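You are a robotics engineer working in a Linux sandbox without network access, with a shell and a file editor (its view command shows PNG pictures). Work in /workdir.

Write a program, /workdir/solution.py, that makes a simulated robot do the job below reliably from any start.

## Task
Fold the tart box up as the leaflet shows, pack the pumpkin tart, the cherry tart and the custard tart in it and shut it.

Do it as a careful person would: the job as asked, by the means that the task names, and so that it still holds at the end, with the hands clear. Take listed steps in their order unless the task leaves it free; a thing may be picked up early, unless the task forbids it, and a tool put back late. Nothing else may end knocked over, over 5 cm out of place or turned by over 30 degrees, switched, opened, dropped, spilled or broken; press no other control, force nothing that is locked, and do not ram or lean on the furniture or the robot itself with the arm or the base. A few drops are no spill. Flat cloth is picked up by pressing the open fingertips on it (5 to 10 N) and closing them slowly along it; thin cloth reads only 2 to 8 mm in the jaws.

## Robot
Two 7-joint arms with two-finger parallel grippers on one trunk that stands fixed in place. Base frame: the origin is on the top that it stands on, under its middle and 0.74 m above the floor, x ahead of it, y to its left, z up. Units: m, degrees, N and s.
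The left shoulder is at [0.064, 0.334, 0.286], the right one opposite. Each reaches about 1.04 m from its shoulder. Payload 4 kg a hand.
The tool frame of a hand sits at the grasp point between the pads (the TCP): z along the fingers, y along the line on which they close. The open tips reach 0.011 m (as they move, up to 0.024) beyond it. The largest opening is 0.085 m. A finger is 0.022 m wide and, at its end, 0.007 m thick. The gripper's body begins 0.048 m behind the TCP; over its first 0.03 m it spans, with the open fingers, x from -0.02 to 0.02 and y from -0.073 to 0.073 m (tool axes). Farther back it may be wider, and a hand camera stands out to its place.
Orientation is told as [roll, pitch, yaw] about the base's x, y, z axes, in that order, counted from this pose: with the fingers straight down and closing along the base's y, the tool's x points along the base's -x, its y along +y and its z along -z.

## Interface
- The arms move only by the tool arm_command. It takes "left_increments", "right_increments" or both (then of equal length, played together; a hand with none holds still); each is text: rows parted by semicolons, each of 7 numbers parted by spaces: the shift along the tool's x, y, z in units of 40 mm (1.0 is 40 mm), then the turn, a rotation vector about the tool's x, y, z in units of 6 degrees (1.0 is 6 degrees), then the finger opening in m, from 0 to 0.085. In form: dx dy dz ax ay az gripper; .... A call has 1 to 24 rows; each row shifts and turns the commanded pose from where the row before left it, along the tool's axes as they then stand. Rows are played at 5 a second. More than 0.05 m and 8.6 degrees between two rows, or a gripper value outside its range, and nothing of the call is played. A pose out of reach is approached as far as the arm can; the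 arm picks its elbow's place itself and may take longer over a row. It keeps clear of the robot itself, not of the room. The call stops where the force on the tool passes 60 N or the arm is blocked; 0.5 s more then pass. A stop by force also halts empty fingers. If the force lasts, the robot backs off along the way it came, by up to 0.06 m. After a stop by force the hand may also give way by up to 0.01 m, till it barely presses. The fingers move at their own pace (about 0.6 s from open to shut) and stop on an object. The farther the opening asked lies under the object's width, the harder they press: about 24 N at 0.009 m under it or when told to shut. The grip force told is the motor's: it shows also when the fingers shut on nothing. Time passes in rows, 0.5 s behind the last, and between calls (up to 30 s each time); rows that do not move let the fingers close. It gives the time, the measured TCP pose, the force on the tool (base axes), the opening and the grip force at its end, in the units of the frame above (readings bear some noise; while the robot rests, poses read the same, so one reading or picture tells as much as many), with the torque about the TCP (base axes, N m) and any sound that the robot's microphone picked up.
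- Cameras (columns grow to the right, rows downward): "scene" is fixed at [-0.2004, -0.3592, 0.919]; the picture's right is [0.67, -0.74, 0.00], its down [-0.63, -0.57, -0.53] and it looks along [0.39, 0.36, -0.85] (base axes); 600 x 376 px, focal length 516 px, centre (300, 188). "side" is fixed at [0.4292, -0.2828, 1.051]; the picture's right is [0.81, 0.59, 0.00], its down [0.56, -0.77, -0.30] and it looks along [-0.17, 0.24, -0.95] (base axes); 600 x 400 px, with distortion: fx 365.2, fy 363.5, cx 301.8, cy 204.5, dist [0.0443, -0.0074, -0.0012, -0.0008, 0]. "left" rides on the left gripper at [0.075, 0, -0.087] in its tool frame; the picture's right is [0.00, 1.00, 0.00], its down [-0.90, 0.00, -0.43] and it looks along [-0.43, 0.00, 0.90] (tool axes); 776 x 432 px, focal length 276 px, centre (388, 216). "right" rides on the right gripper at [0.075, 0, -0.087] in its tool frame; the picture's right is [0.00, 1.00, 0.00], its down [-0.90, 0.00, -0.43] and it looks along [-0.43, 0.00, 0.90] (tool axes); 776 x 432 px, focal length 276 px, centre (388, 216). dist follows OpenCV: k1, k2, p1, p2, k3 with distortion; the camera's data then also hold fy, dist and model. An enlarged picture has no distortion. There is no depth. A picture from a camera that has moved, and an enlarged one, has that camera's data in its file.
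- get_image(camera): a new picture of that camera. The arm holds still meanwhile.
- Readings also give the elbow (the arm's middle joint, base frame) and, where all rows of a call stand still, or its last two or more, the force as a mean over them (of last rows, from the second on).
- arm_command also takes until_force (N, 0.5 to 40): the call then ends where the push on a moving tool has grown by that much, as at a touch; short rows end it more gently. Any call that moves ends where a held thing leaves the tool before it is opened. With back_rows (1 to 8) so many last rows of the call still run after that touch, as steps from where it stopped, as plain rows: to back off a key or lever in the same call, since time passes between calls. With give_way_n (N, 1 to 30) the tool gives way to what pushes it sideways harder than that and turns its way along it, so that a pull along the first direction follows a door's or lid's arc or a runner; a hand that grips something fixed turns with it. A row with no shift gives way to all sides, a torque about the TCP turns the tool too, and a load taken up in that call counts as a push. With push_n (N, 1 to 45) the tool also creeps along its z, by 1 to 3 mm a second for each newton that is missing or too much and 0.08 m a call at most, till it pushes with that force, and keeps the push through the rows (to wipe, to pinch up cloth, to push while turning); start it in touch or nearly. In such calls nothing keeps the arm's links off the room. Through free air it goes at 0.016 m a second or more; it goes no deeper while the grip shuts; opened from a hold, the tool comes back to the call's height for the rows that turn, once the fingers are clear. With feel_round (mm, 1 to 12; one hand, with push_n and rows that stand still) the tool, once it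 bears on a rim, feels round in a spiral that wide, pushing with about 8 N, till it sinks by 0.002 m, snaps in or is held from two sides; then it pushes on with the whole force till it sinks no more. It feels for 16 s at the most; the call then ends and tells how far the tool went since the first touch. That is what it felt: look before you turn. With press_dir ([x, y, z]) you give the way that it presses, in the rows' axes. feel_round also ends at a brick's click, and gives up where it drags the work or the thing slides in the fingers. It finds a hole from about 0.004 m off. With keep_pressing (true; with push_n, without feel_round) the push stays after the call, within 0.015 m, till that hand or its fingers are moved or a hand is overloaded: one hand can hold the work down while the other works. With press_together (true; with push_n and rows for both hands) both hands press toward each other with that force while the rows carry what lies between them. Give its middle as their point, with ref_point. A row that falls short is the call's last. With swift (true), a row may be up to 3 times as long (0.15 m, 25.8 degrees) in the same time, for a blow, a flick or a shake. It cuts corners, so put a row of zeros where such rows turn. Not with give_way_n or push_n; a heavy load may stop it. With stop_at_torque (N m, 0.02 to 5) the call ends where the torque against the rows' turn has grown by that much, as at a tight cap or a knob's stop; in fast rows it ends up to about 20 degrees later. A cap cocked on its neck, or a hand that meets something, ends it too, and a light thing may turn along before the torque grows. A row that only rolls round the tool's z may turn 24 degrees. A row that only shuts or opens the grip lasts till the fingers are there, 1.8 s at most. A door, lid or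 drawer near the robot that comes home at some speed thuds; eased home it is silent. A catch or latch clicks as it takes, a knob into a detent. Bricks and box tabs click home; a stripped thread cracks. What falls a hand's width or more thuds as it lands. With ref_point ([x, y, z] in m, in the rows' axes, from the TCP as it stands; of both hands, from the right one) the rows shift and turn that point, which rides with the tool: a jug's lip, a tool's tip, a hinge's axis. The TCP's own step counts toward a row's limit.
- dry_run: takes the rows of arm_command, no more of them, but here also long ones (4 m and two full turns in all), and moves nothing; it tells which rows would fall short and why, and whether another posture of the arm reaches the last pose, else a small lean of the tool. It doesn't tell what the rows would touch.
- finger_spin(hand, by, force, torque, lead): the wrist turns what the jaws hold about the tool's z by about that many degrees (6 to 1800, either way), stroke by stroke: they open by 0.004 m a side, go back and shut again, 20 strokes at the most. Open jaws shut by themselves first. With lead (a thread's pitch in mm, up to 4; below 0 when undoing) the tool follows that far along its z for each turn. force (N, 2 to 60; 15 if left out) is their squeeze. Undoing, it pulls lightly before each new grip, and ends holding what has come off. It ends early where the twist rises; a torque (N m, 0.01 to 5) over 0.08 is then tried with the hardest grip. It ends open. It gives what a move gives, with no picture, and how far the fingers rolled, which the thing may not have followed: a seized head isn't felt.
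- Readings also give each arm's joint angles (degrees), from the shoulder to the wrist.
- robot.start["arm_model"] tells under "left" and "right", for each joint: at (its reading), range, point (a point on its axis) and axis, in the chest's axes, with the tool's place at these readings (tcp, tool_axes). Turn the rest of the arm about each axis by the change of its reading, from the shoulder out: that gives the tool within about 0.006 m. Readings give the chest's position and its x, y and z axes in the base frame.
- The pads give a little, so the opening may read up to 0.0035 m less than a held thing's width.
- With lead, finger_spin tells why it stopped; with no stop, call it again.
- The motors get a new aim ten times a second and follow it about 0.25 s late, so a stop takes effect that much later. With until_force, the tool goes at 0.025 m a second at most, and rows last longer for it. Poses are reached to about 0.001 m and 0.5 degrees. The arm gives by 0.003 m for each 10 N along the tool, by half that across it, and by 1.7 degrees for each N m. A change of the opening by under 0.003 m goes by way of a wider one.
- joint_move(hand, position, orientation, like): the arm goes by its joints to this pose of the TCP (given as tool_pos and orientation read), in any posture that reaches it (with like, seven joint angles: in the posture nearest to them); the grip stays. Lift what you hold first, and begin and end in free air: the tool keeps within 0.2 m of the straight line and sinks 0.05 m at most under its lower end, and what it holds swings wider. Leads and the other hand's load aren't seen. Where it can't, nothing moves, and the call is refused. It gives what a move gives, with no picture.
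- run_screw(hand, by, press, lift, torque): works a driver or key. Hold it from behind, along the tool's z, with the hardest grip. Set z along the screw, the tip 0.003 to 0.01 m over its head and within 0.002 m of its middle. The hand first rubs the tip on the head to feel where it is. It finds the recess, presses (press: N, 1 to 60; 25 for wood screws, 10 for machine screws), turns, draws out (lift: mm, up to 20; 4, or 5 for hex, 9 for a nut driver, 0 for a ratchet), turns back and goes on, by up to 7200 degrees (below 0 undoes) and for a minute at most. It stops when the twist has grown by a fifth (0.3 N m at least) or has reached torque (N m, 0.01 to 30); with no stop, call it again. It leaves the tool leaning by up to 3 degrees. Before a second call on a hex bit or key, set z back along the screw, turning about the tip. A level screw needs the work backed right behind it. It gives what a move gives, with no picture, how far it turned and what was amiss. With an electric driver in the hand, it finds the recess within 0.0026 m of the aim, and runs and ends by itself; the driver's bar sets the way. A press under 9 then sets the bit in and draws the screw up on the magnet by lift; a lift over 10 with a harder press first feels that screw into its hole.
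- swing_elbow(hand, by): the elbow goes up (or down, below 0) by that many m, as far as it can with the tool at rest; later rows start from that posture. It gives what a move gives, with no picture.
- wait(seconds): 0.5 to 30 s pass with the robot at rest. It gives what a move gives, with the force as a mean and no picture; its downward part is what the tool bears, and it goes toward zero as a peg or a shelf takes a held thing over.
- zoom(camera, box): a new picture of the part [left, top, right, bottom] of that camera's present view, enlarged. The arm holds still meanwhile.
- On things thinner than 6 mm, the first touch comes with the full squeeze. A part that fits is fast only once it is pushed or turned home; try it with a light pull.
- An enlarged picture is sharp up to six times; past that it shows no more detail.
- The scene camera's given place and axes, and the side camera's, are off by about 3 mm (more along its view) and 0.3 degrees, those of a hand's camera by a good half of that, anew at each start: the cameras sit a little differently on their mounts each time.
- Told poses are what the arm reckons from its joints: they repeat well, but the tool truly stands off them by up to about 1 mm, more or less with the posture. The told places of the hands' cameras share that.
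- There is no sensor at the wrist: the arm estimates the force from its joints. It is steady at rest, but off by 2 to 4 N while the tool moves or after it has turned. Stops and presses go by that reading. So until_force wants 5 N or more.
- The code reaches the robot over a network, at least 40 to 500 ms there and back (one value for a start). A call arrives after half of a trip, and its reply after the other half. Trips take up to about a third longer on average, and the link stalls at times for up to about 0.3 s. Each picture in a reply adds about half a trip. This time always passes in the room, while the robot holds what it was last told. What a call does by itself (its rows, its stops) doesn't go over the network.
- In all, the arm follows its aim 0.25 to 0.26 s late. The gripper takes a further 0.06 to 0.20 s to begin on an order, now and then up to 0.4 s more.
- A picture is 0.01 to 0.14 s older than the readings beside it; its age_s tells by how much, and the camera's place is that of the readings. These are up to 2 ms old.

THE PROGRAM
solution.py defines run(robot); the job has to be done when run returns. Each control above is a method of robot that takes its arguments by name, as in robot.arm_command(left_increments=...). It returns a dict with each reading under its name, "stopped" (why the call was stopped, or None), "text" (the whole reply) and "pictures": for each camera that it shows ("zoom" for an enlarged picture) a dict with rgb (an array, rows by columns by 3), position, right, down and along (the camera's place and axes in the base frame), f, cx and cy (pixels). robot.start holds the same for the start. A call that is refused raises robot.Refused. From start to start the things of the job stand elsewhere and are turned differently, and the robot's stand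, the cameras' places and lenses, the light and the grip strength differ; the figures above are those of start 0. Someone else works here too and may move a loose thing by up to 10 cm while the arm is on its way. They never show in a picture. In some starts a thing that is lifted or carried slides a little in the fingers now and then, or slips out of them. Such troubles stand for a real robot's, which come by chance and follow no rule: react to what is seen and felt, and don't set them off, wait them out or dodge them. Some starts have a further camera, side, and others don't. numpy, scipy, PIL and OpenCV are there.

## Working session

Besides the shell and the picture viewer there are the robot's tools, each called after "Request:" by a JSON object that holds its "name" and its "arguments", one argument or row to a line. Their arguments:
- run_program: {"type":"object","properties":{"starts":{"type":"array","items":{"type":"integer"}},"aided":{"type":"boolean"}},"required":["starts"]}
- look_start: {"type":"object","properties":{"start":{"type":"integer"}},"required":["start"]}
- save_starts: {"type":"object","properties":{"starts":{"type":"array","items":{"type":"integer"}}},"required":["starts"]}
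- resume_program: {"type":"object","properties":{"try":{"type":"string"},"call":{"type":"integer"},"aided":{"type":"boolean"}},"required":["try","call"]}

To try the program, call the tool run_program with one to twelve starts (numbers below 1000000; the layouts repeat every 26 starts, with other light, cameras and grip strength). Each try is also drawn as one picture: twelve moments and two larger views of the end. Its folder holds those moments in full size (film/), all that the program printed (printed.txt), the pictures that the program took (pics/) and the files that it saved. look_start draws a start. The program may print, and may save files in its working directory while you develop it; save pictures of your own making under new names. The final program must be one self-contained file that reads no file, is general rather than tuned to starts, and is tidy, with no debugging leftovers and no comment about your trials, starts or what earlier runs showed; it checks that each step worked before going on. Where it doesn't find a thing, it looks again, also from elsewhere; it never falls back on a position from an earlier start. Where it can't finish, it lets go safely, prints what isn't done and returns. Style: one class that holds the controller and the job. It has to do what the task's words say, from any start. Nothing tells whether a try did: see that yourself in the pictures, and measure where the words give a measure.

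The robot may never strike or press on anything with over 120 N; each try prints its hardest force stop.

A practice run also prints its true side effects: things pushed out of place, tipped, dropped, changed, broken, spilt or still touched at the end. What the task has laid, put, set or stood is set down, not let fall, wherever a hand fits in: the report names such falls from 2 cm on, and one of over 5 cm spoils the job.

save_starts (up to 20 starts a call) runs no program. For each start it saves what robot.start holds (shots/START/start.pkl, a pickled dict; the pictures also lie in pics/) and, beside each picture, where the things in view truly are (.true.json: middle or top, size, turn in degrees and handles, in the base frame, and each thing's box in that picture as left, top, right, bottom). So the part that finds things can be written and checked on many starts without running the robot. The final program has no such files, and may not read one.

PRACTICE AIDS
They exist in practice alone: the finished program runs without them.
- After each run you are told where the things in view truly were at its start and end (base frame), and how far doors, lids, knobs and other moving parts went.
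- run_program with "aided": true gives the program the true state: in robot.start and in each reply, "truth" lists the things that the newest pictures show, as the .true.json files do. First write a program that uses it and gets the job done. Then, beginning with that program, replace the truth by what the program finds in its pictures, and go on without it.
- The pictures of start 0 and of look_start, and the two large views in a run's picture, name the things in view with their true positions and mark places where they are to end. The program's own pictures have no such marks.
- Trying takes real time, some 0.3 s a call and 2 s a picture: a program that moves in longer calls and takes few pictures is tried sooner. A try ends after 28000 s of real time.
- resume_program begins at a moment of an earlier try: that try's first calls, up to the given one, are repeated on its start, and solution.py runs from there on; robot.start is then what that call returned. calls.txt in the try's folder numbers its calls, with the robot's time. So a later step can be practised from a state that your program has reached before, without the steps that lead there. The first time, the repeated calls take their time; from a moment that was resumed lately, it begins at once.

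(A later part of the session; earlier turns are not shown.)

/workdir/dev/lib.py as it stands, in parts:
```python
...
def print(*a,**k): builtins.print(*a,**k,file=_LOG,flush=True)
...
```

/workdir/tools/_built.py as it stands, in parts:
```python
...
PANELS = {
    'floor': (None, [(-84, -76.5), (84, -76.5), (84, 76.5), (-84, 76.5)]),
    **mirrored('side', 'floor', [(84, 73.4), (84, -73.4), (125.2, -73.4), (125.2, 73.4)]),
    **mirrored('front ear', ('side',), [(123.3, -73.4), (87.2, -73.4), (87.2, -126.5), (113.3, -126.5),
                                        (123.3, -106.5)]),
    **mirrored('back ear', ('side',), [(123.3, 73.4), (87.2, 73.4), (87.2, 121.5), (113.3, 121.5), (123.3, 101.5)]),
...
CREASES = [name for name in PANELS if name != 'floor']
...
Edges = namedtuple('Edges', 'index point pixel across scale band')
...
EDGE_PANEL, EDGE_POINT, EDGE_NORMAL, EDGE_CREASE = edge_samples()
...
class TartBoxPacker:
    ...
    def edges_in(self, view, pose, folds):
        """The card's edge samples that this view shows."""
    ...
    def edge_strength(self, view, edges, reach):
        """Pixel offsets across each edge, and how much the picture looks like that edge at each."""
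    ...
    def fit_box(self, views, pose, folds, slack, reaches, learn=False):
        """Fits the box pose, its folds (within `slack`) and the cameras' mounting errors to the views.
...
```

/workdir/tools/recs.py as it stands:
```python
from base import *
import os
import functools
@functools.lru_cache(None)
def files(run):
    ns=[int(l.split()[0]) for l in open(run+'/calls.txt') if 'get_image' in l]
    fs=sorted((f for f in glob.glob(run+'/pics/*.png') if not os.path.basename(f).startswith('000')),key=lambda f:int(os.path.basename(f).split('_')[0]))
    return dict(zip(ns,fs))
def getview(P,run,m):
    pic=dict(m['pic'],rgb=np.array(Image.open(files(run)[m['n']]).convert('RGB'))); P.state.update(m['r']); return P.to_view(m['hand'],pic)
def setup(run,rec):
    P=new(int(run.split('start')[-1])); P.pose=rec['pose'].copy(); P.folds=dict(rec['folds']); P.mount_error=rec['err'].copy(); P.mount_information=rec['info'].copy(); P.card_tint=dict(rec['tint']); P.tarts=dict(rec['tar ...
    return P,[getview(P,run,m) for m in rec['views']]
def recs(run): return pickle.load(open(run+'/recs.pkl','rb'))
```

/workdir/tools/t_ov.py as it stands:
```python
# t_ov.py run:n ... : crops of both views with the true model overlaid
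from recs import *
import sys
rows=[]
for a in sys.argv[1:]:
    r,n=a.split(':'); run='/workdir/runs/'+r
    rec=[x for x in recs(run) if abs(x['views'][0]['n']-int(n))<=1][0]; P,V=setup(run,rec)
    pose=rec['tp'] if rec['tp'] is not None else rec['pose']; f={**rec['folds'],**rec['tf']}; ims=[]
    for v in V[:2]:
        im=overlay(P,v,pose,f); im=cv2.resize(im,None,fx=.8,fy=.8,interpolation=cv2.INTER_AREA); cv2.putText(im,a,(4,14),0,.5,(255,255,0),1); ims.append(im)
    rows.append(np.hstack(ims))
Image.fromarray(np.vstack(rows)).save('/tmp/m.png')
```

View /tmp/m.png

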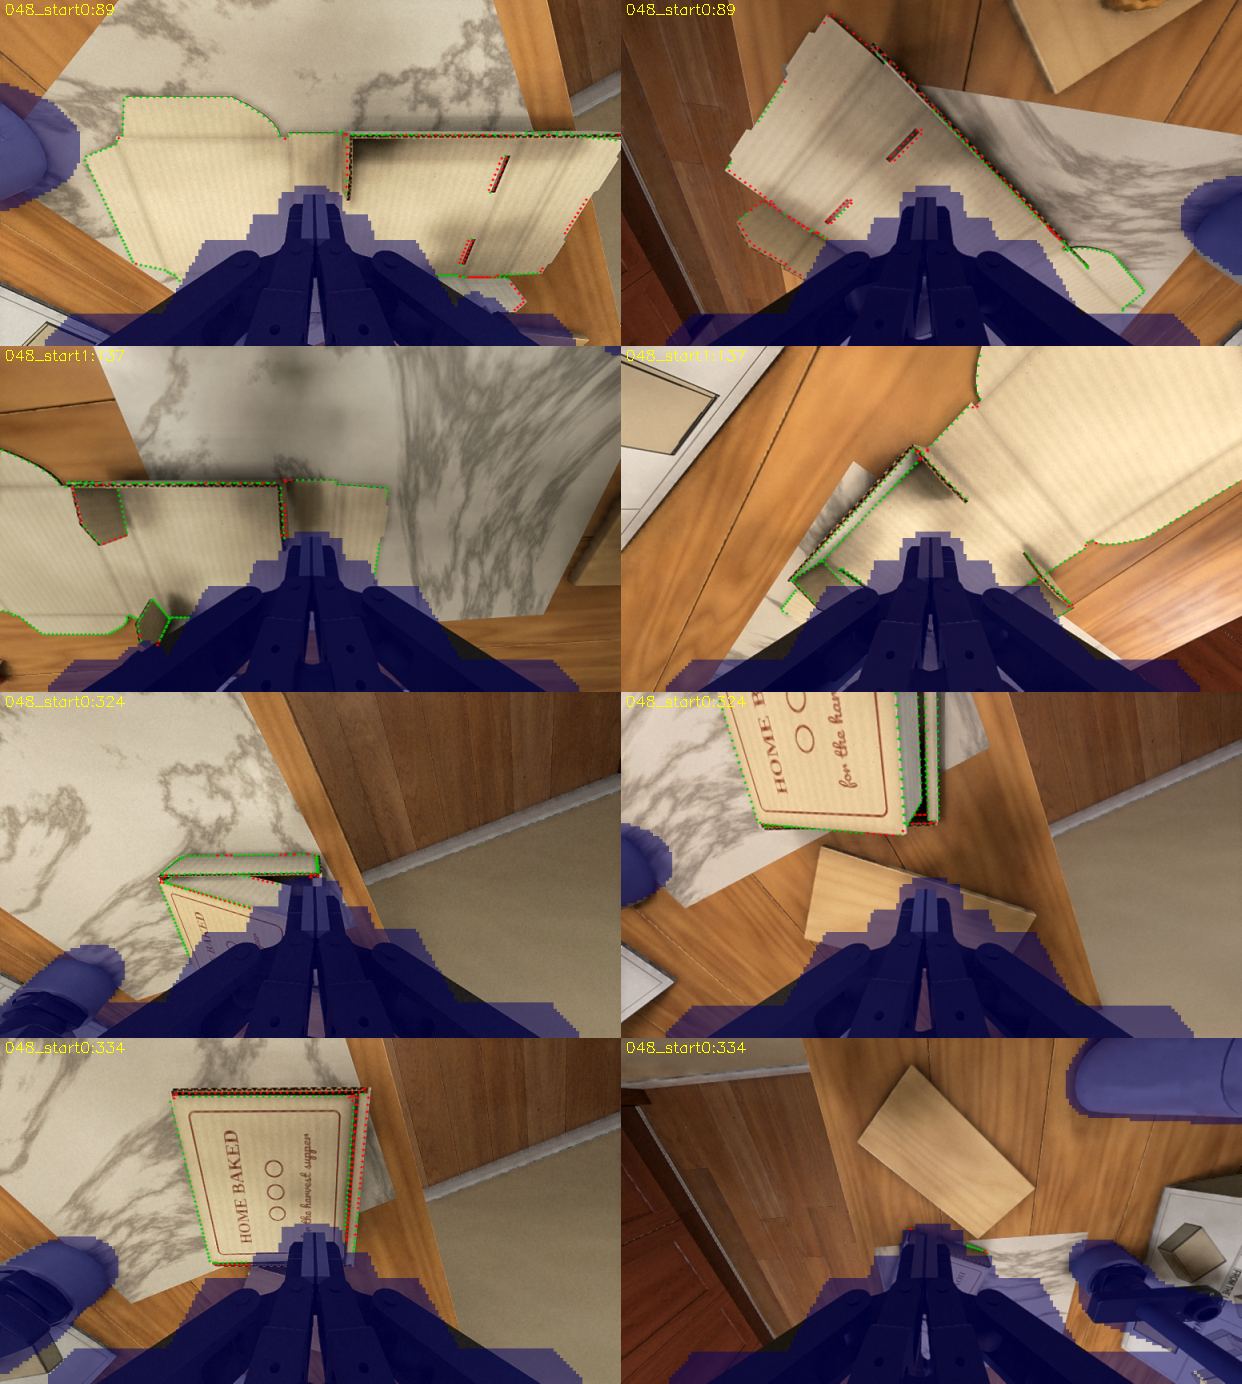

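```bash
cd /workdir/tools; cat > t_sup.py <<'E'
from recs import *
import sys
SH={n:(n if isinstance(n,str) else ''.join(w[0] for w in n[0].split())+'+-'[n[1]<0]) for n in CREASES}
def sup(P,V,pose,folds,name):
    own=EDGE_PANEL==list(PANELS).index(name); own|=np.isin(EDGE_CREASE,[i for i,c in enumerate(CREASES) if PANELS[c][0]==name]); own&=EDGE_CREASE!=CREASES.index(name)
    S=[]
    for v in V:
        e=P.edges_in(v,pose,folds); k=own[e.index]
        if k.any(): S+=list(P.edge_strength(v,Edges(*(o[k] for o in e)),1.2)[1].max(1))
    S=np.array(S); return ((S>0.2).sum()/max(len(S),1),len(S))
for run in sorted(sum((glob.glob('/workdir/runs/'+a+'*') for a in sys.argv[1:]),[])):
    R=recs(run); out=[]
    for i,rec in enumerate(R):
        if rec['tp'] is None or not rec['worked'] or len(rec['worked'])>3: continue
        P,V=setup(run,rec); f={**rec['folds'],**rec['tf']}
        pose,f,_,_=P.fit_box(V,rec['tp'],f,dict.fromkeys(CREASES,1.5),(3,2,1.5))
        P0,V0=setup(run,R[i-1]); f0={**R[i-1]['folds'],**R[i-1]['tf']}; pose0,f0,_,_=P0.fit_box(V0,R[i-1]['tp'],f0,dict.fromkeys(CREASES,1.5),(3,2,1.5))
        for n in rec['worked']:
            t=sup(P,V,pose,f,n); A=[a for a in range(0,121,4) if abs(a-f[n])>13]; o=max((sup(P,V,pose,{**f,n:a},n)+(a,) for a in A),key=lambda x:x[0]*x[1]/(x[1]+4))
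            fa=max((sup(P0,V0,pose0,{**f0,n:f[n]+d},n) for d in range(-12,13,4)),key=lambda x:x[0]*x[1]/(x[1]+4))
            out.append(f'{SH[n]}{f[n]:.0f} T{t[0]:.2f}/{t[1]} O{o[0]:.2f}/{o[1]}@{o[2]} F{fa[0]:.2f}/{fa[1]}')
    print(run[-8:],' | '.join(out))
E
python t_sup.py 048
```

```text
8_start0 s+82 T0.91/34 O0.50/50@32 F0.50/8 | s-82 T0.97/31 O0.97/29@100 F0.41/29 | be+92 T1.00/10 O0.90/10@0 F0.00/0 | be-92 T0.50/4 O0.40/25@0 F0.00/21 | fe-89 T1.00/8 O0.36/25@0 F0.30/27 | fe+88 T1.00/7 O1.00/7@64 F0.00/0 | front90 T0.98/44 O0.57/69@104 F0.29/7 | inner98 T0.42/19 O0.88/16@112 F0.62/13 | w+49 T1.00/21 O0.42/33@4 F0.86/21 | w-45 T1.00/21 O1.00/14@60 F1.00/16 | flap103 T0.72/39 O0.62/37@60 F0.29/34 | back33 T0.00/0 O1.00/7@100 F0.72/18 | back47 T0.00/0 O0.36/14@24 F0.00/0 | lid26 T0.35/78 O0.23/30@12 F0.13/15 | lid67 T1.00/100 O0.74/92@92 F0.37/108 | w+86 T1.00/12 O0.68/28@24 F0.35/17 | w-86 T0.00/0 O0.15/33@52 F0.64/14 | lid92 T1.00/63 O0.93/61@76 F0.92/64
8_start1 s+81 T1.00/16 O0.75/20@56 F0.14/7 | s-81 T1.00/45 O0.49/49@56 F0.14/21 | be+91 T0.38/32 O0.21/19@112 F0.16/44 | be-91 T0.70/30 O0.63/19@112 F0.13/38 | fe-88 T0.76/37 O0.37/30@104 F0.28/32 | fe+88 T1.00/8 O0.55/11@0 F0.00/0 | front90 T0.93/43 O0.72/69@104 F0.43/7 | inner96 T0.71/17 O0.40/35@32 F0.56/16 | w+34 T0.93/27 O1.00/17@56 F0.71/21 | w+46 T0.88/26 O0.23/22@68 F1.00/18 | w-48 T1.00/23 O0.90/20@64 F0.85/13 | flap102 T0.56/32 O0.56/32@56 F0.35/31 | back38 T0.00/0 O0.00/0@0 F0.89/9 | back47 T0.00/0 O0.28/18@72 F0.00/0 | lid26 T0.63/76 O0.15/40@4 F0.00/1 | lid67 T0.89/98 O0.71/34@36 F0.43/106 | w+86 T0.00/0 O0.43/7@72 F0.13/23 | w-86 T0.50/10 O0.17/24@68 F0.18/17 | lid92 T0.99/73 O0.94/51@108 F0.99/74
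_start22 s-82 T0.98/42 O0.67/39@96 F0.28/36 | s+1 T0.97/30 O0.47/19@56 F1.00/30 | s+80 T0.00/17 O0.15/20@60 F0.14/7 | be-68 T0.64/33 O0.33/33@4 F0.08/25 | be-68 T0.63/43 O0.18/39@84 F0.64/33
8_start7 s+81 T0.50/32 O0.27/30@96 F0.28/29 | s-79 T0.50/16 O0.74/19@56 F0.25/8 | be+92 T0.88/8 O0.80/10@0 F0.00/0 | be-92 T1.00/8 O0.30/10@0 F0.00/0 | fe-86 T0.00/12 O0.20/15@44 F0.26/27 | fe+87 T0.34/29 O0.19/37@104 F0.18/11 | front48 T0.05/38 O0.25/36@92 F0.04/24 | inner34 T0.07/29 O0.19/36@52 F0.00/10 | front28 T0.73/11 O0.67/9@12 F0.14/21 | inner29 T0.43/35 O0.23/30@84 F0.00/13 | front41 T0.23/40 O0.20/87@104 F0.00/0 | inner34 T0.04/27 O0.14/35@60 F0.08/12
```

```bash
cd /workdir/tools; sed -i 's/pose=rec\[.tp.\] if rec\[.tp.\] is not None else rec\[.pose.\]; f={\*\*rec\[.folds.\],\*\*rec\[.tf.\]}; ims=\[\]/pose=rec["tp"] if rec["tp"] is not None else rec["pose"]; f={**rec["folds"],**rec["tf"]}; ims=[]; pose,f,_,_=P.fit_box(V,pose,f,dict.fromkeys(CREASES,1.5),(3,2,1.5))/' t_ov.py; python t_ov.py 048_start22:75 048_start7:159 048_start7:203 048_start1:90
```

```text
(no output)
```

View /tmp/m.png

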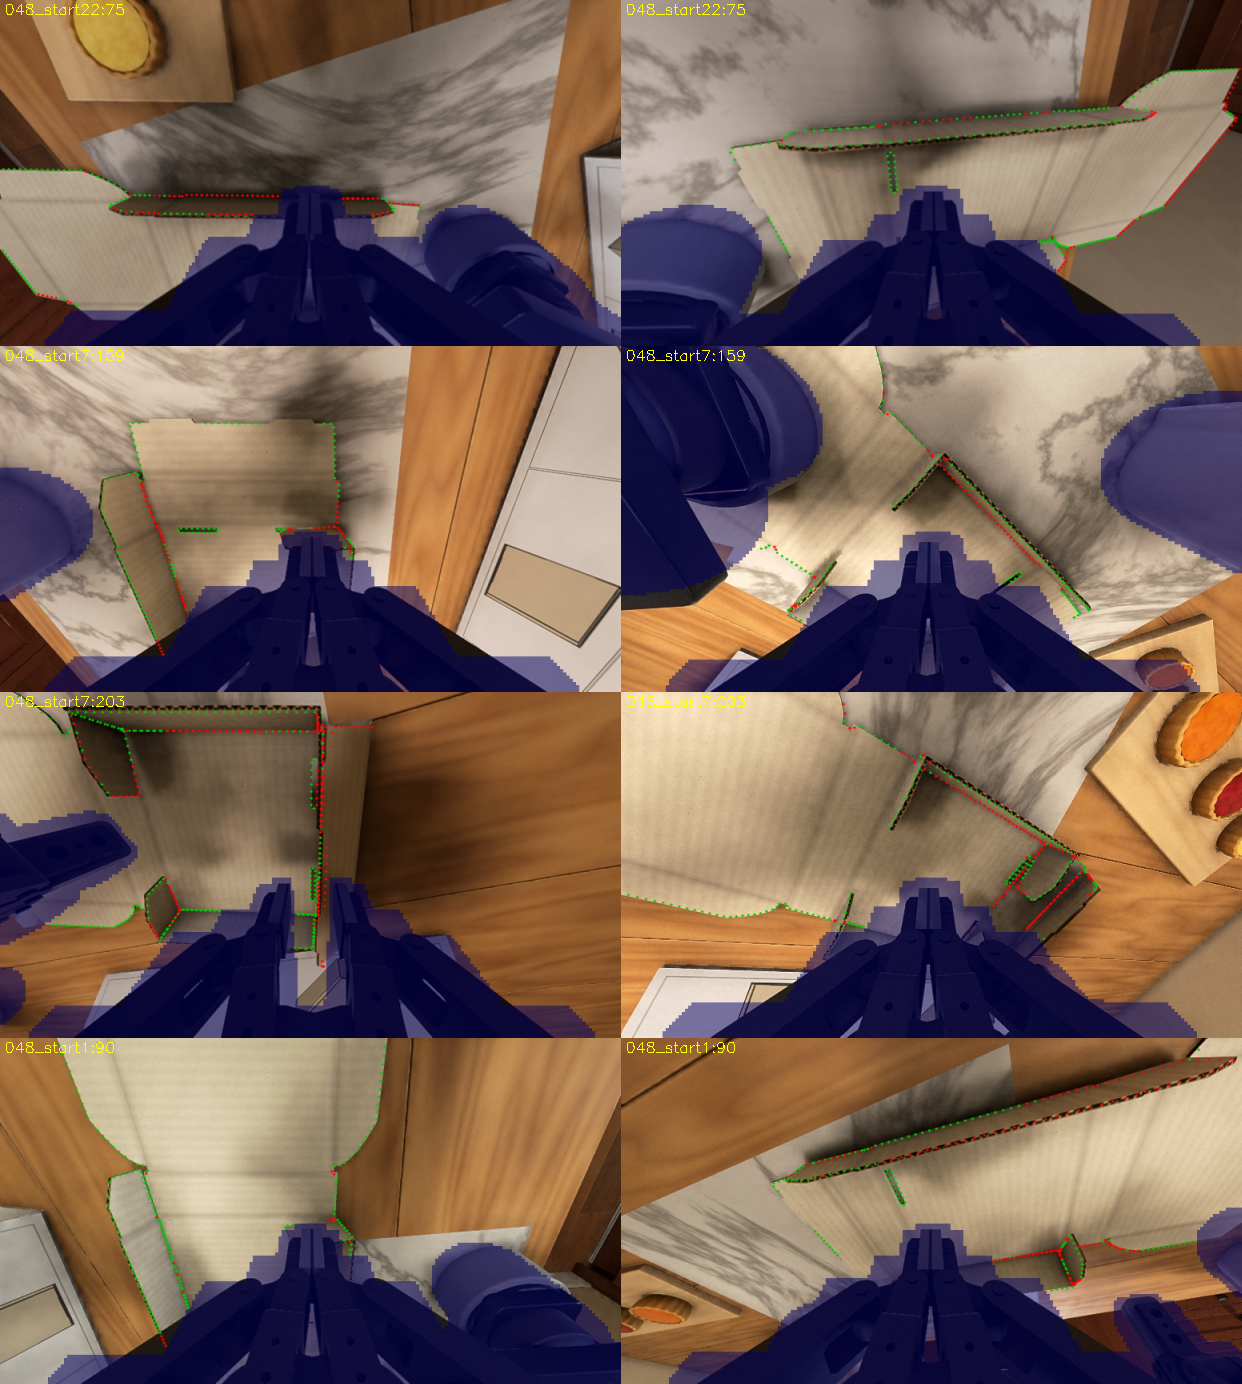

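```bash
cd /workdir; wc -l src/*; cat src/a_head.py src/b_ctl.py
```

```text
  331 src/a_head.py
  149 src/b_ctl.py
  271 src/c_plan.py
  339 src/d_see.py
  123 src/e_look.py
  433 src/f_job.py
    2 src/z_run.py
 1648 total
"""Folds the tart box, packs the pumpkin, cherry and custard tarts in it and shuts it.

Lengths are in mm and angles in degrees; metres appear only in the robot's own calls.
The box frame lies under the middle of the box's floor: X points to a side wall, Y to
the lid, Z up. A box pose is (x, y, yaw) in the robot's base frame.
"""
import functools
import itertools
import re
from collections import namedtuple

import cv2
import numpy as np
from scipy import ndimage, sparse, spatial
from scipy.sparse import csgraph
from scipy.spatial.transform import Rotation

HANDS = ('left', 'right')
OTHER = {'left': 'right', 'right': 'left'}
UP = np.array([0.0, 0.0, 1.0])

# ---------------------------------------------------------------- the robot
FINGERS_DOWN = np.diag([-1.0, 1.0, -1.0])
UPPER_ARM, FOREARM, WRIST = 421.0, 314.0, 309.0
TABLE_HEIGHT = 740.0
LEAST_SLACK, AMPLE_SLACK = -5.0, 25.0
MAST = ((0, 0, 0), (0, 0, 60), 44), ((35, 0, 80), (-60, 0, 150), 40), ((-25, 0, 120), (-110, 0, 800), 32)

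# ---------------------------------------------------------------- the things
CARD = 3.0
TART_RADIUS, TART_TOP = 26.5, 17.0
BOARD_HEIGHT, BOARD_OUTLINE = 10.0, [(-130, -65), (130, -65), (130, 65), (-130, 65)]
BOARD_POINTS = np.array(list(itertools.product(range(-125, 126, 10), range(-60, 61, 10), [BOARD_HEIGHT])))
# Each tart's filling: the range of its hue in Lab, and the least depth of its colour.
FILLINGS = {'pumpkin': (44, 64, 0.55), 'cherry': (15, 44, 0.4), 'custard': (74, 110, 0.42)}
TARTS = tuple(FILLINGS)
TART_GRIP = 48.0
# How far the hand is sent past a card's edge to grip it by friction; the arm gives about 2 N for each mm.
EDGE_PRESS = 10.5
# Where each tart goes in the box frame, and the way that the hand faces there.
TART_SLOTS = {'pumpkin': (42, 21, 0), 'cherry': (-42, 21, 0), 'custard': (0, -26, -90)}
SIDE_NAMES = {1: 'right', -1: 'left'}


def mirrored(name, parent, corners):
    """A panel on the +X side and its twin on the -X side."""
    return {(name, s): (parent if isinstance(parent, str) else (parent[0], s), [(s * x, y) for x, y in corners])
            for s in (1, -1)}


# Each panel: its parent and its outline in the flat blank, beginning with its crease.
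PANELS = {
    'floor': (None, [(-84, -76.5), (84, -76.5), (84, 76.5), (-84, 76.5)]),
    **mirrored('side', 'floor', [(84, 73.4), (84, -73.4), (125.2, -73.4), (125.2, 73.4)]),
    **mirrored('front ear', ('side',), [(123.3, -73.4), (87.2, -73.4), (87.2, -126.5), (113.3, -126.5),
                                        (123.3, -106.5)]),
    **mirrored('back ear', ('side',), [(123.3, 73.4), (87.2, 73.4), (87.2, 121.5), (113.3, 121.5), (123.3, 101.5)]),
    'front': ('floor', [(-85.5, -76.5), (85.5, -76.5), (85.5, -117.8), (-85.5, -117.8)]),
    'rim': ('front', [(-81.5, -117.8), (81.5, -117.8), (81.5, -124.5), (-81.5, -124.5)]),
    'inner': ('rim', [(-81.5, -124.5), (81.5, -124.5), (78.5, -164), (-78.5, -164)]),
    'back': ('floor', [(-84, 76.5), (84, 76.5), (84, 117.4), (-84, 117.4)]),
    'lid': ('back', [(-79.6, 117.4), (79.6, 117.4), (79.6, 260.3), (-79.6, 260.3)]),
    **mirrored('wing', 'lid', [(79.6, 255), (79.6, 124), (88, 125.7), (100, 138), (112.3, 159), (112.3, 241.5)]),
    'flap': ('lid', [(-74.8, 260.3), (74.8, 260.3), (62.7, 293.4), (-62.7, 293.4)]),
}
CREASES = [name for name in PANELS if name != 'floor']
SLOTS = [[(s * 28, -72), (s * 65, -72), (s * 65, -67.5), (s * 28, -67.5)] for s in (1, -1)]
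TABS = (28, 65)

# The map of the table top: its corner in the base frame, its cell and its shape.
MAP_CORNER, MAP_CELL, MAP_SHAPE = np.array([-240.0, -780.0]), 3.0, (340, 520)
MAP_POINTS = np.dstack([*(MAP_CORNER[:, None, None] + MAP_CELL * np.indices(MAP_SHAPE)), np.zeros(MAP_SHAPE)])

# A hand's place: the TCP, the tool's axes as columns, and the finger opening.
Place = namedtuple('Place', 'point axes grip')
# A picture: colours, where the robot hides nothing, and the camera's data.
View = namedtuple('View', 'hand colour clear origin axes focal centre')
# Edge samples as one view shows them: their index, base-frame point, pixel, outward image normal,
# pixels per mm, and the width in pixels of the card's dark cut face beyond them.
Edges = namedtuple('Edges', 'index point pixel across scale band')
# One way to do a step: the working hand's key places in the box frame (the first is its hover), the choices
# of key places for the other hand, what the step's method needs to know, and the most slack that each hand has this way.
Way = namedtuple('Way', 'keys helps detail hands', defaults=(dict.fromkeys(HANDS, AMPLE_SLACK),))
# A step of the job: the folds that it leaves, its ways, the force that holds the card down, its method, and the
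# tart that it fetches.
Step = namedtuple('Step', 'name folds ways force method tart', defaults=(None,))


class Trouble(Exception):
    """A step did not come off."""


def unit(v):
    v = np.asarray(v, float)
    return v / np.maximum(np.linalg.norm(v, axis=-1, keepdims=True), 1e-9)


def wrap(angle):
    return (np.asarray(angle) + 180.0) % 360.0 - 180.0


def heading(angle):
    """The level unit vector at this angle."""
    a = np.radians(angle)
    return np.stack([np.cos(a), np.sin(a), np.zeros_like(a)], -1)


def bearing(v):
    return np.degrees(np.arctan2(v[..., 1], v[..., 0]))


def turn(axis, angle):
    return Rotation.from_rotvec(np.multiply.outer(np.radians(angle), axis)).as_matrix()


def dot(a, b):
    return np.einsum('...i,...i', a, b)


def yawed(angle):
    ahead = heading(angle)
    return np.stack([ahead, heading(np.add(angle, 90)), np.broadcast_to(UP, ahead.shape)], -1)


def placed(points, pose):
    """Box-frame points in the base frame; with many poses, one set for each."""
    pose = np.asarray(pose, float)
    shift = pose * (1, 1, 0)
    return np.asarray(points, float) @ yawed(pose[..., 2]).swapaxes(-1, -2) + (
        shift[..., None, :] if pose.ndim > 1 else shift)


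def in_base(place, pose):
    """A hand's box-frame place in the base frame; with many poses, one for each."""
    spin = yawed(pose[..., 2])
    return Place(spin @ place.point + pose * (1, 1, 0), spin @ place.axes, place.grip)


def stacked(places):
    return Place(np.array([one.point for one in places]), np.array([one.axes for one in places]),
                 max(one.grip for one in places))


def in_box(points, pose):
    """Base-frame points in the box frame."""
    return (np.asarray(points, float) - pose * np.array([1, 1, 0])) @ yawed(pose[2])


def along_outline(corners, step):
    """Points along a convex outline, and the outward normal at each."""
    corners = np.array([(x, y, 0.0) for x, y in corners])
    points, normals = [], []
    for a, b in zip(corners, np.roll(corners, -1, 0)):
        count = max(1, int(round(np.linalg.norm(b - a) / step)))
        normal = unit(np.cross(b - a, UP))
        normal *= np.sign(normal @ (a - corners.mean(0)))
        points += [a + (b - a) * (i + 0.5) / count for i in range(count)]
        normals += [normal] * count
    return np.array(points), np.array(normals)


@functools.lru_cache(None)
def half_planes(corners):
    middles, normals = along_outline(corners, 1e6)
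    return normals[:, :2].T, (middles * normals).sum(1)


def outside_by(corners, points):
    """How far points lie outside a convex outline (below 0: inside)."""
    normals, offsets = half_planes(tuple(corners))
    return (points[..., :2] @ normals - offsets).max(-1)


def segment_gap(a, b, c, d):
    """The least distance between the segments ab and cd."""
    u, v, w = b - a, d - c, a - c
    uu, uv, vv, uw, vw = dot(u, u), dot(u, v), dot(v, v), dot(u, w), dot(v, w)
    s = np.clip((uv * vw - vv * uw) / np.maximum(uu * vv - uv * uv, 1e-6), 0, 1)
    t = np.clip((uv * s + vw) / np.maximum(vv, 1e-6), 0, 1)
    s = np.clip((uv * t - uw) / np.maximum(uu, 1e-6), 0, 1)
    return np.linalg.norm(w + s[..., None] * u - t[..., None] * v, axis=-1)


def tip_length(grip):
    """How far the fingertips reach beyond the TCP at this opening."""
    return np.sqrt(57.05 ** 2 - (grip / 2 - 5) ** 2) - 32


def tips_at(x, y, z, facing, lean=(0, 0), grip=0.0):
    """Fingertips at a point, the camera toward `facing`, the wrist shifted by the slope `lean`."""
    down = unit([-lean[0], -lean[1], -1])
    ahead = heading(facing)
    ahead = unit(ahead - down * (ahead @ down))
    axes = np.column_stack([ahead, np.cross(down, ahead), down])
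    return Place(np.array([x, y, z], float) - down * tip_length(grip), axes, grip)


def fingertips(place):
    return place.point + place.axes[:, 2] * tip_length(place.grip)


def raised(place, by):
    return place._replace(point=place.point + UP * by)


def panel_frames(folds):
    """For each panel the turn and shift that take it from the flat blank to its place."""
    frames = {'floor': (np.eye(3), np.zeros(3))}
    for name in CREASES:
        pivot, axis = CREASE_LINES[name]
        spin, shift = frames[PANELS[name][0]]
        fold = turn(axis, folds[name])
        frames[name] = (spin @ fold, shift + spin @ (pivot - fold @ pivot))
    return frames


def crease_line(name):
    middles, normals = along_outline(PANELS[name][1], 1e6)
    return middles[0] + UP * CARD / 2, np.cross(-normals[0], UP)


CREASE_LINES = {name: crease_line(name) for name in CREASES}


def edge_samples():
    """Points on the panels' edges: panel, point, outward normal, and the crease there (-1: a cut edge)."""
    names, rows = list(PANELS), []
    for index, (name, (parent, corners)) in enumerate(PANELS.items()):
        for point, normal in zip(*along_outline(corners, 5.0)):
            beyond = [other for other in names if outside_by(PANELS[other][1], point + 0.7 * normal) < 0]
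            if name == 'inner' and normal[1] < -0.9 and TABS[0] - 3 < abs(point[0]) < TABS[1] + 3:
                continue
            if not beyond:
                rows.append((index, point, normal, -1))
            elif beyond[0] == parent or PANELS[beyond[0]][0] == name:
                rows.append((index, point, normal, CREASES.index(name if beyond[0] == parent else beyond[0])))
    for corners in SLOTS:
        rows += [(0, point, -normal, -1) for point, normal in zip(*along_outline(corners, 5.0))]
    return [np.array(column) for column in zip(*rows)]


EDGE_PANEL, EDGE_POINT, EDGE_NORMAL, EDGE_CREASE = edge_samples()


def lineage(name):
    return [] if name == 'floor' else [name] + lineage(PANELS[name][0])


# CARRIES[panel, crease]: the panel moves when this crease folds.
CARRIES = np.array([[crease in lineage(name) for crease in CREASES] for name in PANELS])


def card_points(folds, step=20.0, filled=False):
    """Points on the card in the box frame: along the panels' edges, or all over them."""
    frames, points = panel_frames(folds), []
    for name, (_, corners) in PANELS.items():
        flat = np.vstack([along_outline(corners, step)[0], [(x, y, 0) for x, y in corners]])
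        if filled:
            low, high = flat.min(0), flat.max(0)
            grid = np.array(list(itertools.product(np.arange(low[0], high[0], step), np.arange(low[1], high[1], step),
                                                   [0.0])))
            flat = np.vstack([flat, grid[outside_by(corners, grid) < -5]])
        points.append((flat + UP * CARD / 2) @ frames[name][0].T + frames[name][1])
    return np.vstack(points)


def card_above(folds, height):
    """The points of the card above a height, made ready for distance queries."""
    points = card_points(folds, 12, filled=True)
    return spatial.KDTree(np.vstack([points[points[:, 2] > height], 2000 * UP]))


def lid_point(back, lid, along, inward=0.0):
    """(Y, Z) of a point `along` the lid from its crease and `inward` of its face."""
    a, b = np.radians([back, back + lid])
    return (76.5 + 40.9 * np.cos(a) + along * np.cos(b) - inward * np.sin(b),
            1.5 + 40.9 * np.sin(a) + along * np.sin(b) + inward * np.cos(b))


def hand_blocks(grip):
    """The gripper as blocks (low corner, high corner) in its tool frame; the last ones are its cameras."""
    half, tip = grip / 2, tip_length(grip)
    finger = [((-11.5, half, tip - 38), (11.5, half + 8, tip)),
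              ((-13, half, tip - 50), (13, half + 14, tip - 8)),
              ((-19, half * 0.75, tip - 56), (19, half + 22, tip - 38)),
              ((-20, 0, -90), (20, 58 + half / 3, -53)),
              ((-19, half * 0.55, -60), (19, 36 + half * 0.9, tip - 52))]
    twin = [((x0, -y1, z0), (x1, -y0, z1)) for (x0, y0, z0), (x1, y1, z1) in finger]
    return np.array(finger + twin + [((-58, -44, -170), (38, 44, -84)), ((30, -18, -120), (100, 18, -84)),
                                     ((28, -49, -164), (80, 49, -120))], float)


def hand_balls(place):
    """The gripper and the wrist as balls: their middles for each of the places, and their radii."""
    half, tip = place.grip / 2, tip_length(place.grip)
    pairs = [(0, half + 2, tip - 12, 13), (0, half + 4, tip - 34, 19), (0, half * 0.6 + 20, -42, 24),
             (0, half / 3 + 40, -66, 26), (54, 26, -150, 29)]
    balls = np.array([(x, s * y, z, radius) for x, y, z, radius in pairs for s in (1, -1)] + [
        (-36, 0, -100, 25), (50, 0, -101, 22), (79, 0, -101, 23), (0, 0, -100, 43),
        *[(0, 0, z, 46) for z in np.linspace(-150, -WRIST, 4)]])
    return place.point[..., None, :] + balls[:, :3] @ place.axes.swapaxes(-1, -2), balls[:, 3]


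def hands_apart(one, two):
    """The gap between two hands."""
    (a, a_radius), (b, b_radius) = hand_balls(one), hand_balls(two)
    gaps = np.linalg.norm(a[..., :, None, :] - b[..., None, :, :], axis=-1) - a_radius[:, None] - b_radius
    return gaps.min((-1, -2))


def signed_distance(free, cell):
    """For each cell the distance to the nearest cell that is not free; below 0 within those."""
    return (np.where(free, ndimage.distance_transform_edt(free) - 0.5,
                     0.5 - ndimage.distance_transform_edt(~free)) * cell).astype(np.float32)


def on_map(values, points, coarseness=1):
    """The values that a map of the table top, or of the room above it, has at these points."""
    cells = ((points - (*MAP_CORNER, 0)) / (coarseness * MAP_CELL) + 0.5).astype(int)[..., :values.ndim]
    return values.take(np.ravel_multi_index(np.moveaxis(cells, -1, 0), values.shape, mode='clip'))


def near_points(points, radius):
    """The cells of the map within a radius of any of the points."""
    mask = np.zeros(MAP_SHAPE, np.uint8)
    for point in points:
        row, column = np.round((point[:2] - MAP_CORNER) / MAP_CELL).astype(int).tolist()
        cv2.circle(mask, (column, row), round(radius / MAP_CELL), 1, -1)
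    return mask > 0


class TartBoxPacker:
    """The controller and the job."""

    def __init__(self, robot):
        self.robot = robot
        self.state = dict(robot.start)
        chest = np.array(self.state['chest position'])
        self.shoulder = {hand: (chest + np.array(robot.start['arm_model'][hand]['point'][0]) * (1, 1, 0)) * 1000
                         for hand in HANDS}
        self.aim = {hand: self.measured(hand) for hand in HANDS}
        self.heard, self.loaded, self.holder = '', False, None
        self.mount_error = np.zeros(12)
        self.mount_information = np.diag(np.tile([2.0, 2.0, 4.0, 0.2, 0.2, 0.2], 2) ** -2.0)
        self.card_tint = {hand: np.array([0.01, 0.22]) for hand in HANDS}
        self.pose = self.board = self.free = self.table = self.room = None
        self.folds = dict.fromkeys(CREASES, 0.0)
        self.tarts, self.plan, self.rests, self.elbow_room = {}, {}, {}, {}

    # ================================================================ moving

    def call(self, name, **arguments):
        reply = getattr(self.robot, name)(**arguments)
        before = self.holder and fingertips(self.measured(self.holder))
        self.state.update(reply)
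        if self.holder:
            # The card creeps along with the finger that holds it down.
            self.pose = self.pose + (fingertips(self.measured(self.holder)) - before) * (1, 1, 0)
        self.heard += ' '.join(re.findall(r'heard:.*', reply['text']))
        return reply

    def reading(self, hand, name):
        return np.array(self.state[f'{hand}_{name}'], float)

    def measured(self, hand):
        axes = Rotation.from_euler('xyz', self.reading(hand, 'orientation'), degrees=True).as_matrix() @ FINGERS_DOWN
        return Place(self.reading(hand, 'tool_pos') * 1000, axes,
                     float(np.clip(self.reading(hand, 'grip_width') * 1000, 0, 85)))

    def resync(self, *hands):
        """Takes the measured pose for the commanded one, as it is in free air and after a stop."""
        for hand in hands:
            self.aim[hand] = self.measured(hand)._replace(grip=self.aim[hand].grip)

    def cut_into_rows(self, paths, step):
        """The places after each row, for paths of equal length that are played together."""
        rows, last = {hand: [] for hand in paths}, dict(self.aim)
        for goals in zip(*paths.values()):
            goals = dict(zip(paths, goals))
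            shift = {hand: goals[hand].point - last[hand].point for hand in paths}
            spin = {hand: Rotation.from_matrix(last[hand].axes.T @ goals[hand].axes).as_rotvec() for hand in paths}
            count = 1 + int(max(max(np.linalg.norm(shift[hand]) / step, np.degrees(np.linalg.norm(spin[hand])) / 8.5)
                                for hand in paths))
            for hand, share in itertools.product(paths, np.arange(1, count + 1) / count):
                rows[hand].append(Place(last[hand].point + share * shift[hand],
                                        last[hand].axes @ Rotation.from_rotvec(share * spin[hand]).as_matrix(),
                                        goals[hand].grip))
            last = goals
        return rows

    def increments(self, hand, places):
        text = []
        for before, after in zip([self.aim[hand]] + places, places):
            numbers = [*(after.point - before.point) @ before.axes / 40,
                       *Rotation.from_matrix(before.axes.T @ after.axes).as_rotvec(degrees=True) / 6, after.grip / 1000]
            text.append(' '.join(f'{number:.5f}' for number in numbers))
        return ';'.join(text)

    def move(self, paths, step=40.0, **options):
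        """Plays a base-frame path for each given hand; tells whether a touch ended it."""
        rows, restarts = self.cut_into_rows(paths, step), 0
        if self.holder in paths:
            self.holder = None
        while any(rows.values()):
            twists = {hand: self.joint_slack(hand, stacked([self.aim[hand]] + rows[hand][:24]))[1] for hand in rows}
            turned = {hand: np.maximum.accumulate(np.abs(wrap(twist[1:] - twist[0]))) for hand, twist in twists.items()}
            count = max(1, min((angles < (180 if self.holder else 70)).sum() for angles in turned.values()))
            reply = self.call('arm_command', **options,
                              **{f'{hand}_increments': self.increments(hand, rows[hand][:count]) for hand in rows})
            stop, short = reply['stopped'] or '', 'out of reach' in reply['text']
            last_row = re.search(r'stopped in row (\d+)', reply['text'])
            played = int(last_row.group(1)) if last_row else count
            self.aim.update({hand: rows[hand][:played][-1] for hand in rows})
            if stop or short or 'push_n' in options:
                self.resync(*rows)
            if 'as much as was asked' in stop:
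                return True
            unhindered = 'blocked' in stop and all(np.linalg.norm(self.reading(hand, 'force')) < 8 for hand in rows)
            if (unhindered or 'left the tool' in stop and not self.loaded) and restarts < 8:
                rows = self.cut_into_rows({hand: rows[hand][played - 1:] for hand in rows}, step)
                restarts += 1
            elif stop or short:
                raise Trouble(stop or 'a place was out of reach')
            else:
                rows = {hand: rows[hand][count:] for hand in rows}
                self.raise_elbows(hand for hand in rows if turned[hand][count - 1] > 15 and not self.holder)
        return False

    def raise_elbows(self, hands):
        """Swings these arms' elbows up again where the turning of the hand has made them sag sideways."""
        for hand in hands:
            if np.linalg.norm(self.reading(hand, 'elbow') * 1000 - self.arm_line(hand, self.aim[hand])[1]) > 60:
                self.call('swing_elbow', hand=hand, by=0.3)

    def play(self, hand, places, step=40.0, **options):
        """Plays one hand's path, given in the box frame."""
        return self.move({hand: [in_base(place, self.pose) for place in places]}, step, **options)

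    def pause(self, seconds):
        self.call('wait', seconds=seconds)

    def set_grip(self, hand, grip):
        """Opens or shuts the fingers in place, and gives their opening."""
        self.move({hand: [self.aim[hand]._replace(grip=grip)] * 3})
        return self.measured(hand).grip

    def feel_down(self, hand, depth, force):
        """Lowers a hand till it touches; gives the height of its fingertips, or None without a touch."""
        if self.move({hand: [raised(self.aim[hand], -depth)]}, until_force=force):
            return fingertips(self.measured(hand))[2]
        return None

    def hold_down(self, hand, place, force):
        """Presses the shut fingers on the card at a box-frame place, and leaves them pressing."""
        self.play(hand, [raised(place, 8)], 20)
        height = self.feel_down(hand, 18, 9)
        if height is None or abs(height - CARD) > 4:
            raise Trouble('the holding finger did not land on the card')
        self.move({hand: [self.aim[hand]] * 3}, push_n=force, keep_pressing=True)
        self.holder = hand

    def lift_hands(self, *hands, height=75.0):
        """Lifts the fingertips straight up into free air."""
        rises = {hand: height - fingertips(self.aim[hand])[2] for hand in hands}
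        paths = {hand: [raised(self.aim[hand], max(rise, 20))] for hand, rise in rises.items() if rise > 1}
        if paths:
            self.move(paths, 30)
        self.resync(*hands)

    def jump(self, hand, place):
        """Goes to a base-frame place by the joints, into the posture with the elbow up."""
        side = 1 if hand == 'left' else -1
        swing = bearing(place.point - self.shoulder[hand])
        like = [-side * swing, 0, 0, 95, 0, 80, -side * wrap(bearing(place.axes[:, 0]) - swing)]
        reply = self.call('joint_move', hand=hand, position=(place.point / 1000).tolist(), like=list(map(float, like)),
                          orientation=Rotation.from_matrix(place.axes @ FINGERS_DOWN).as_euler('xyz', True).tolist())
        self.resync(hand)
        if reply['stopped']:
            raise Trouble(reply['stopped'])
```

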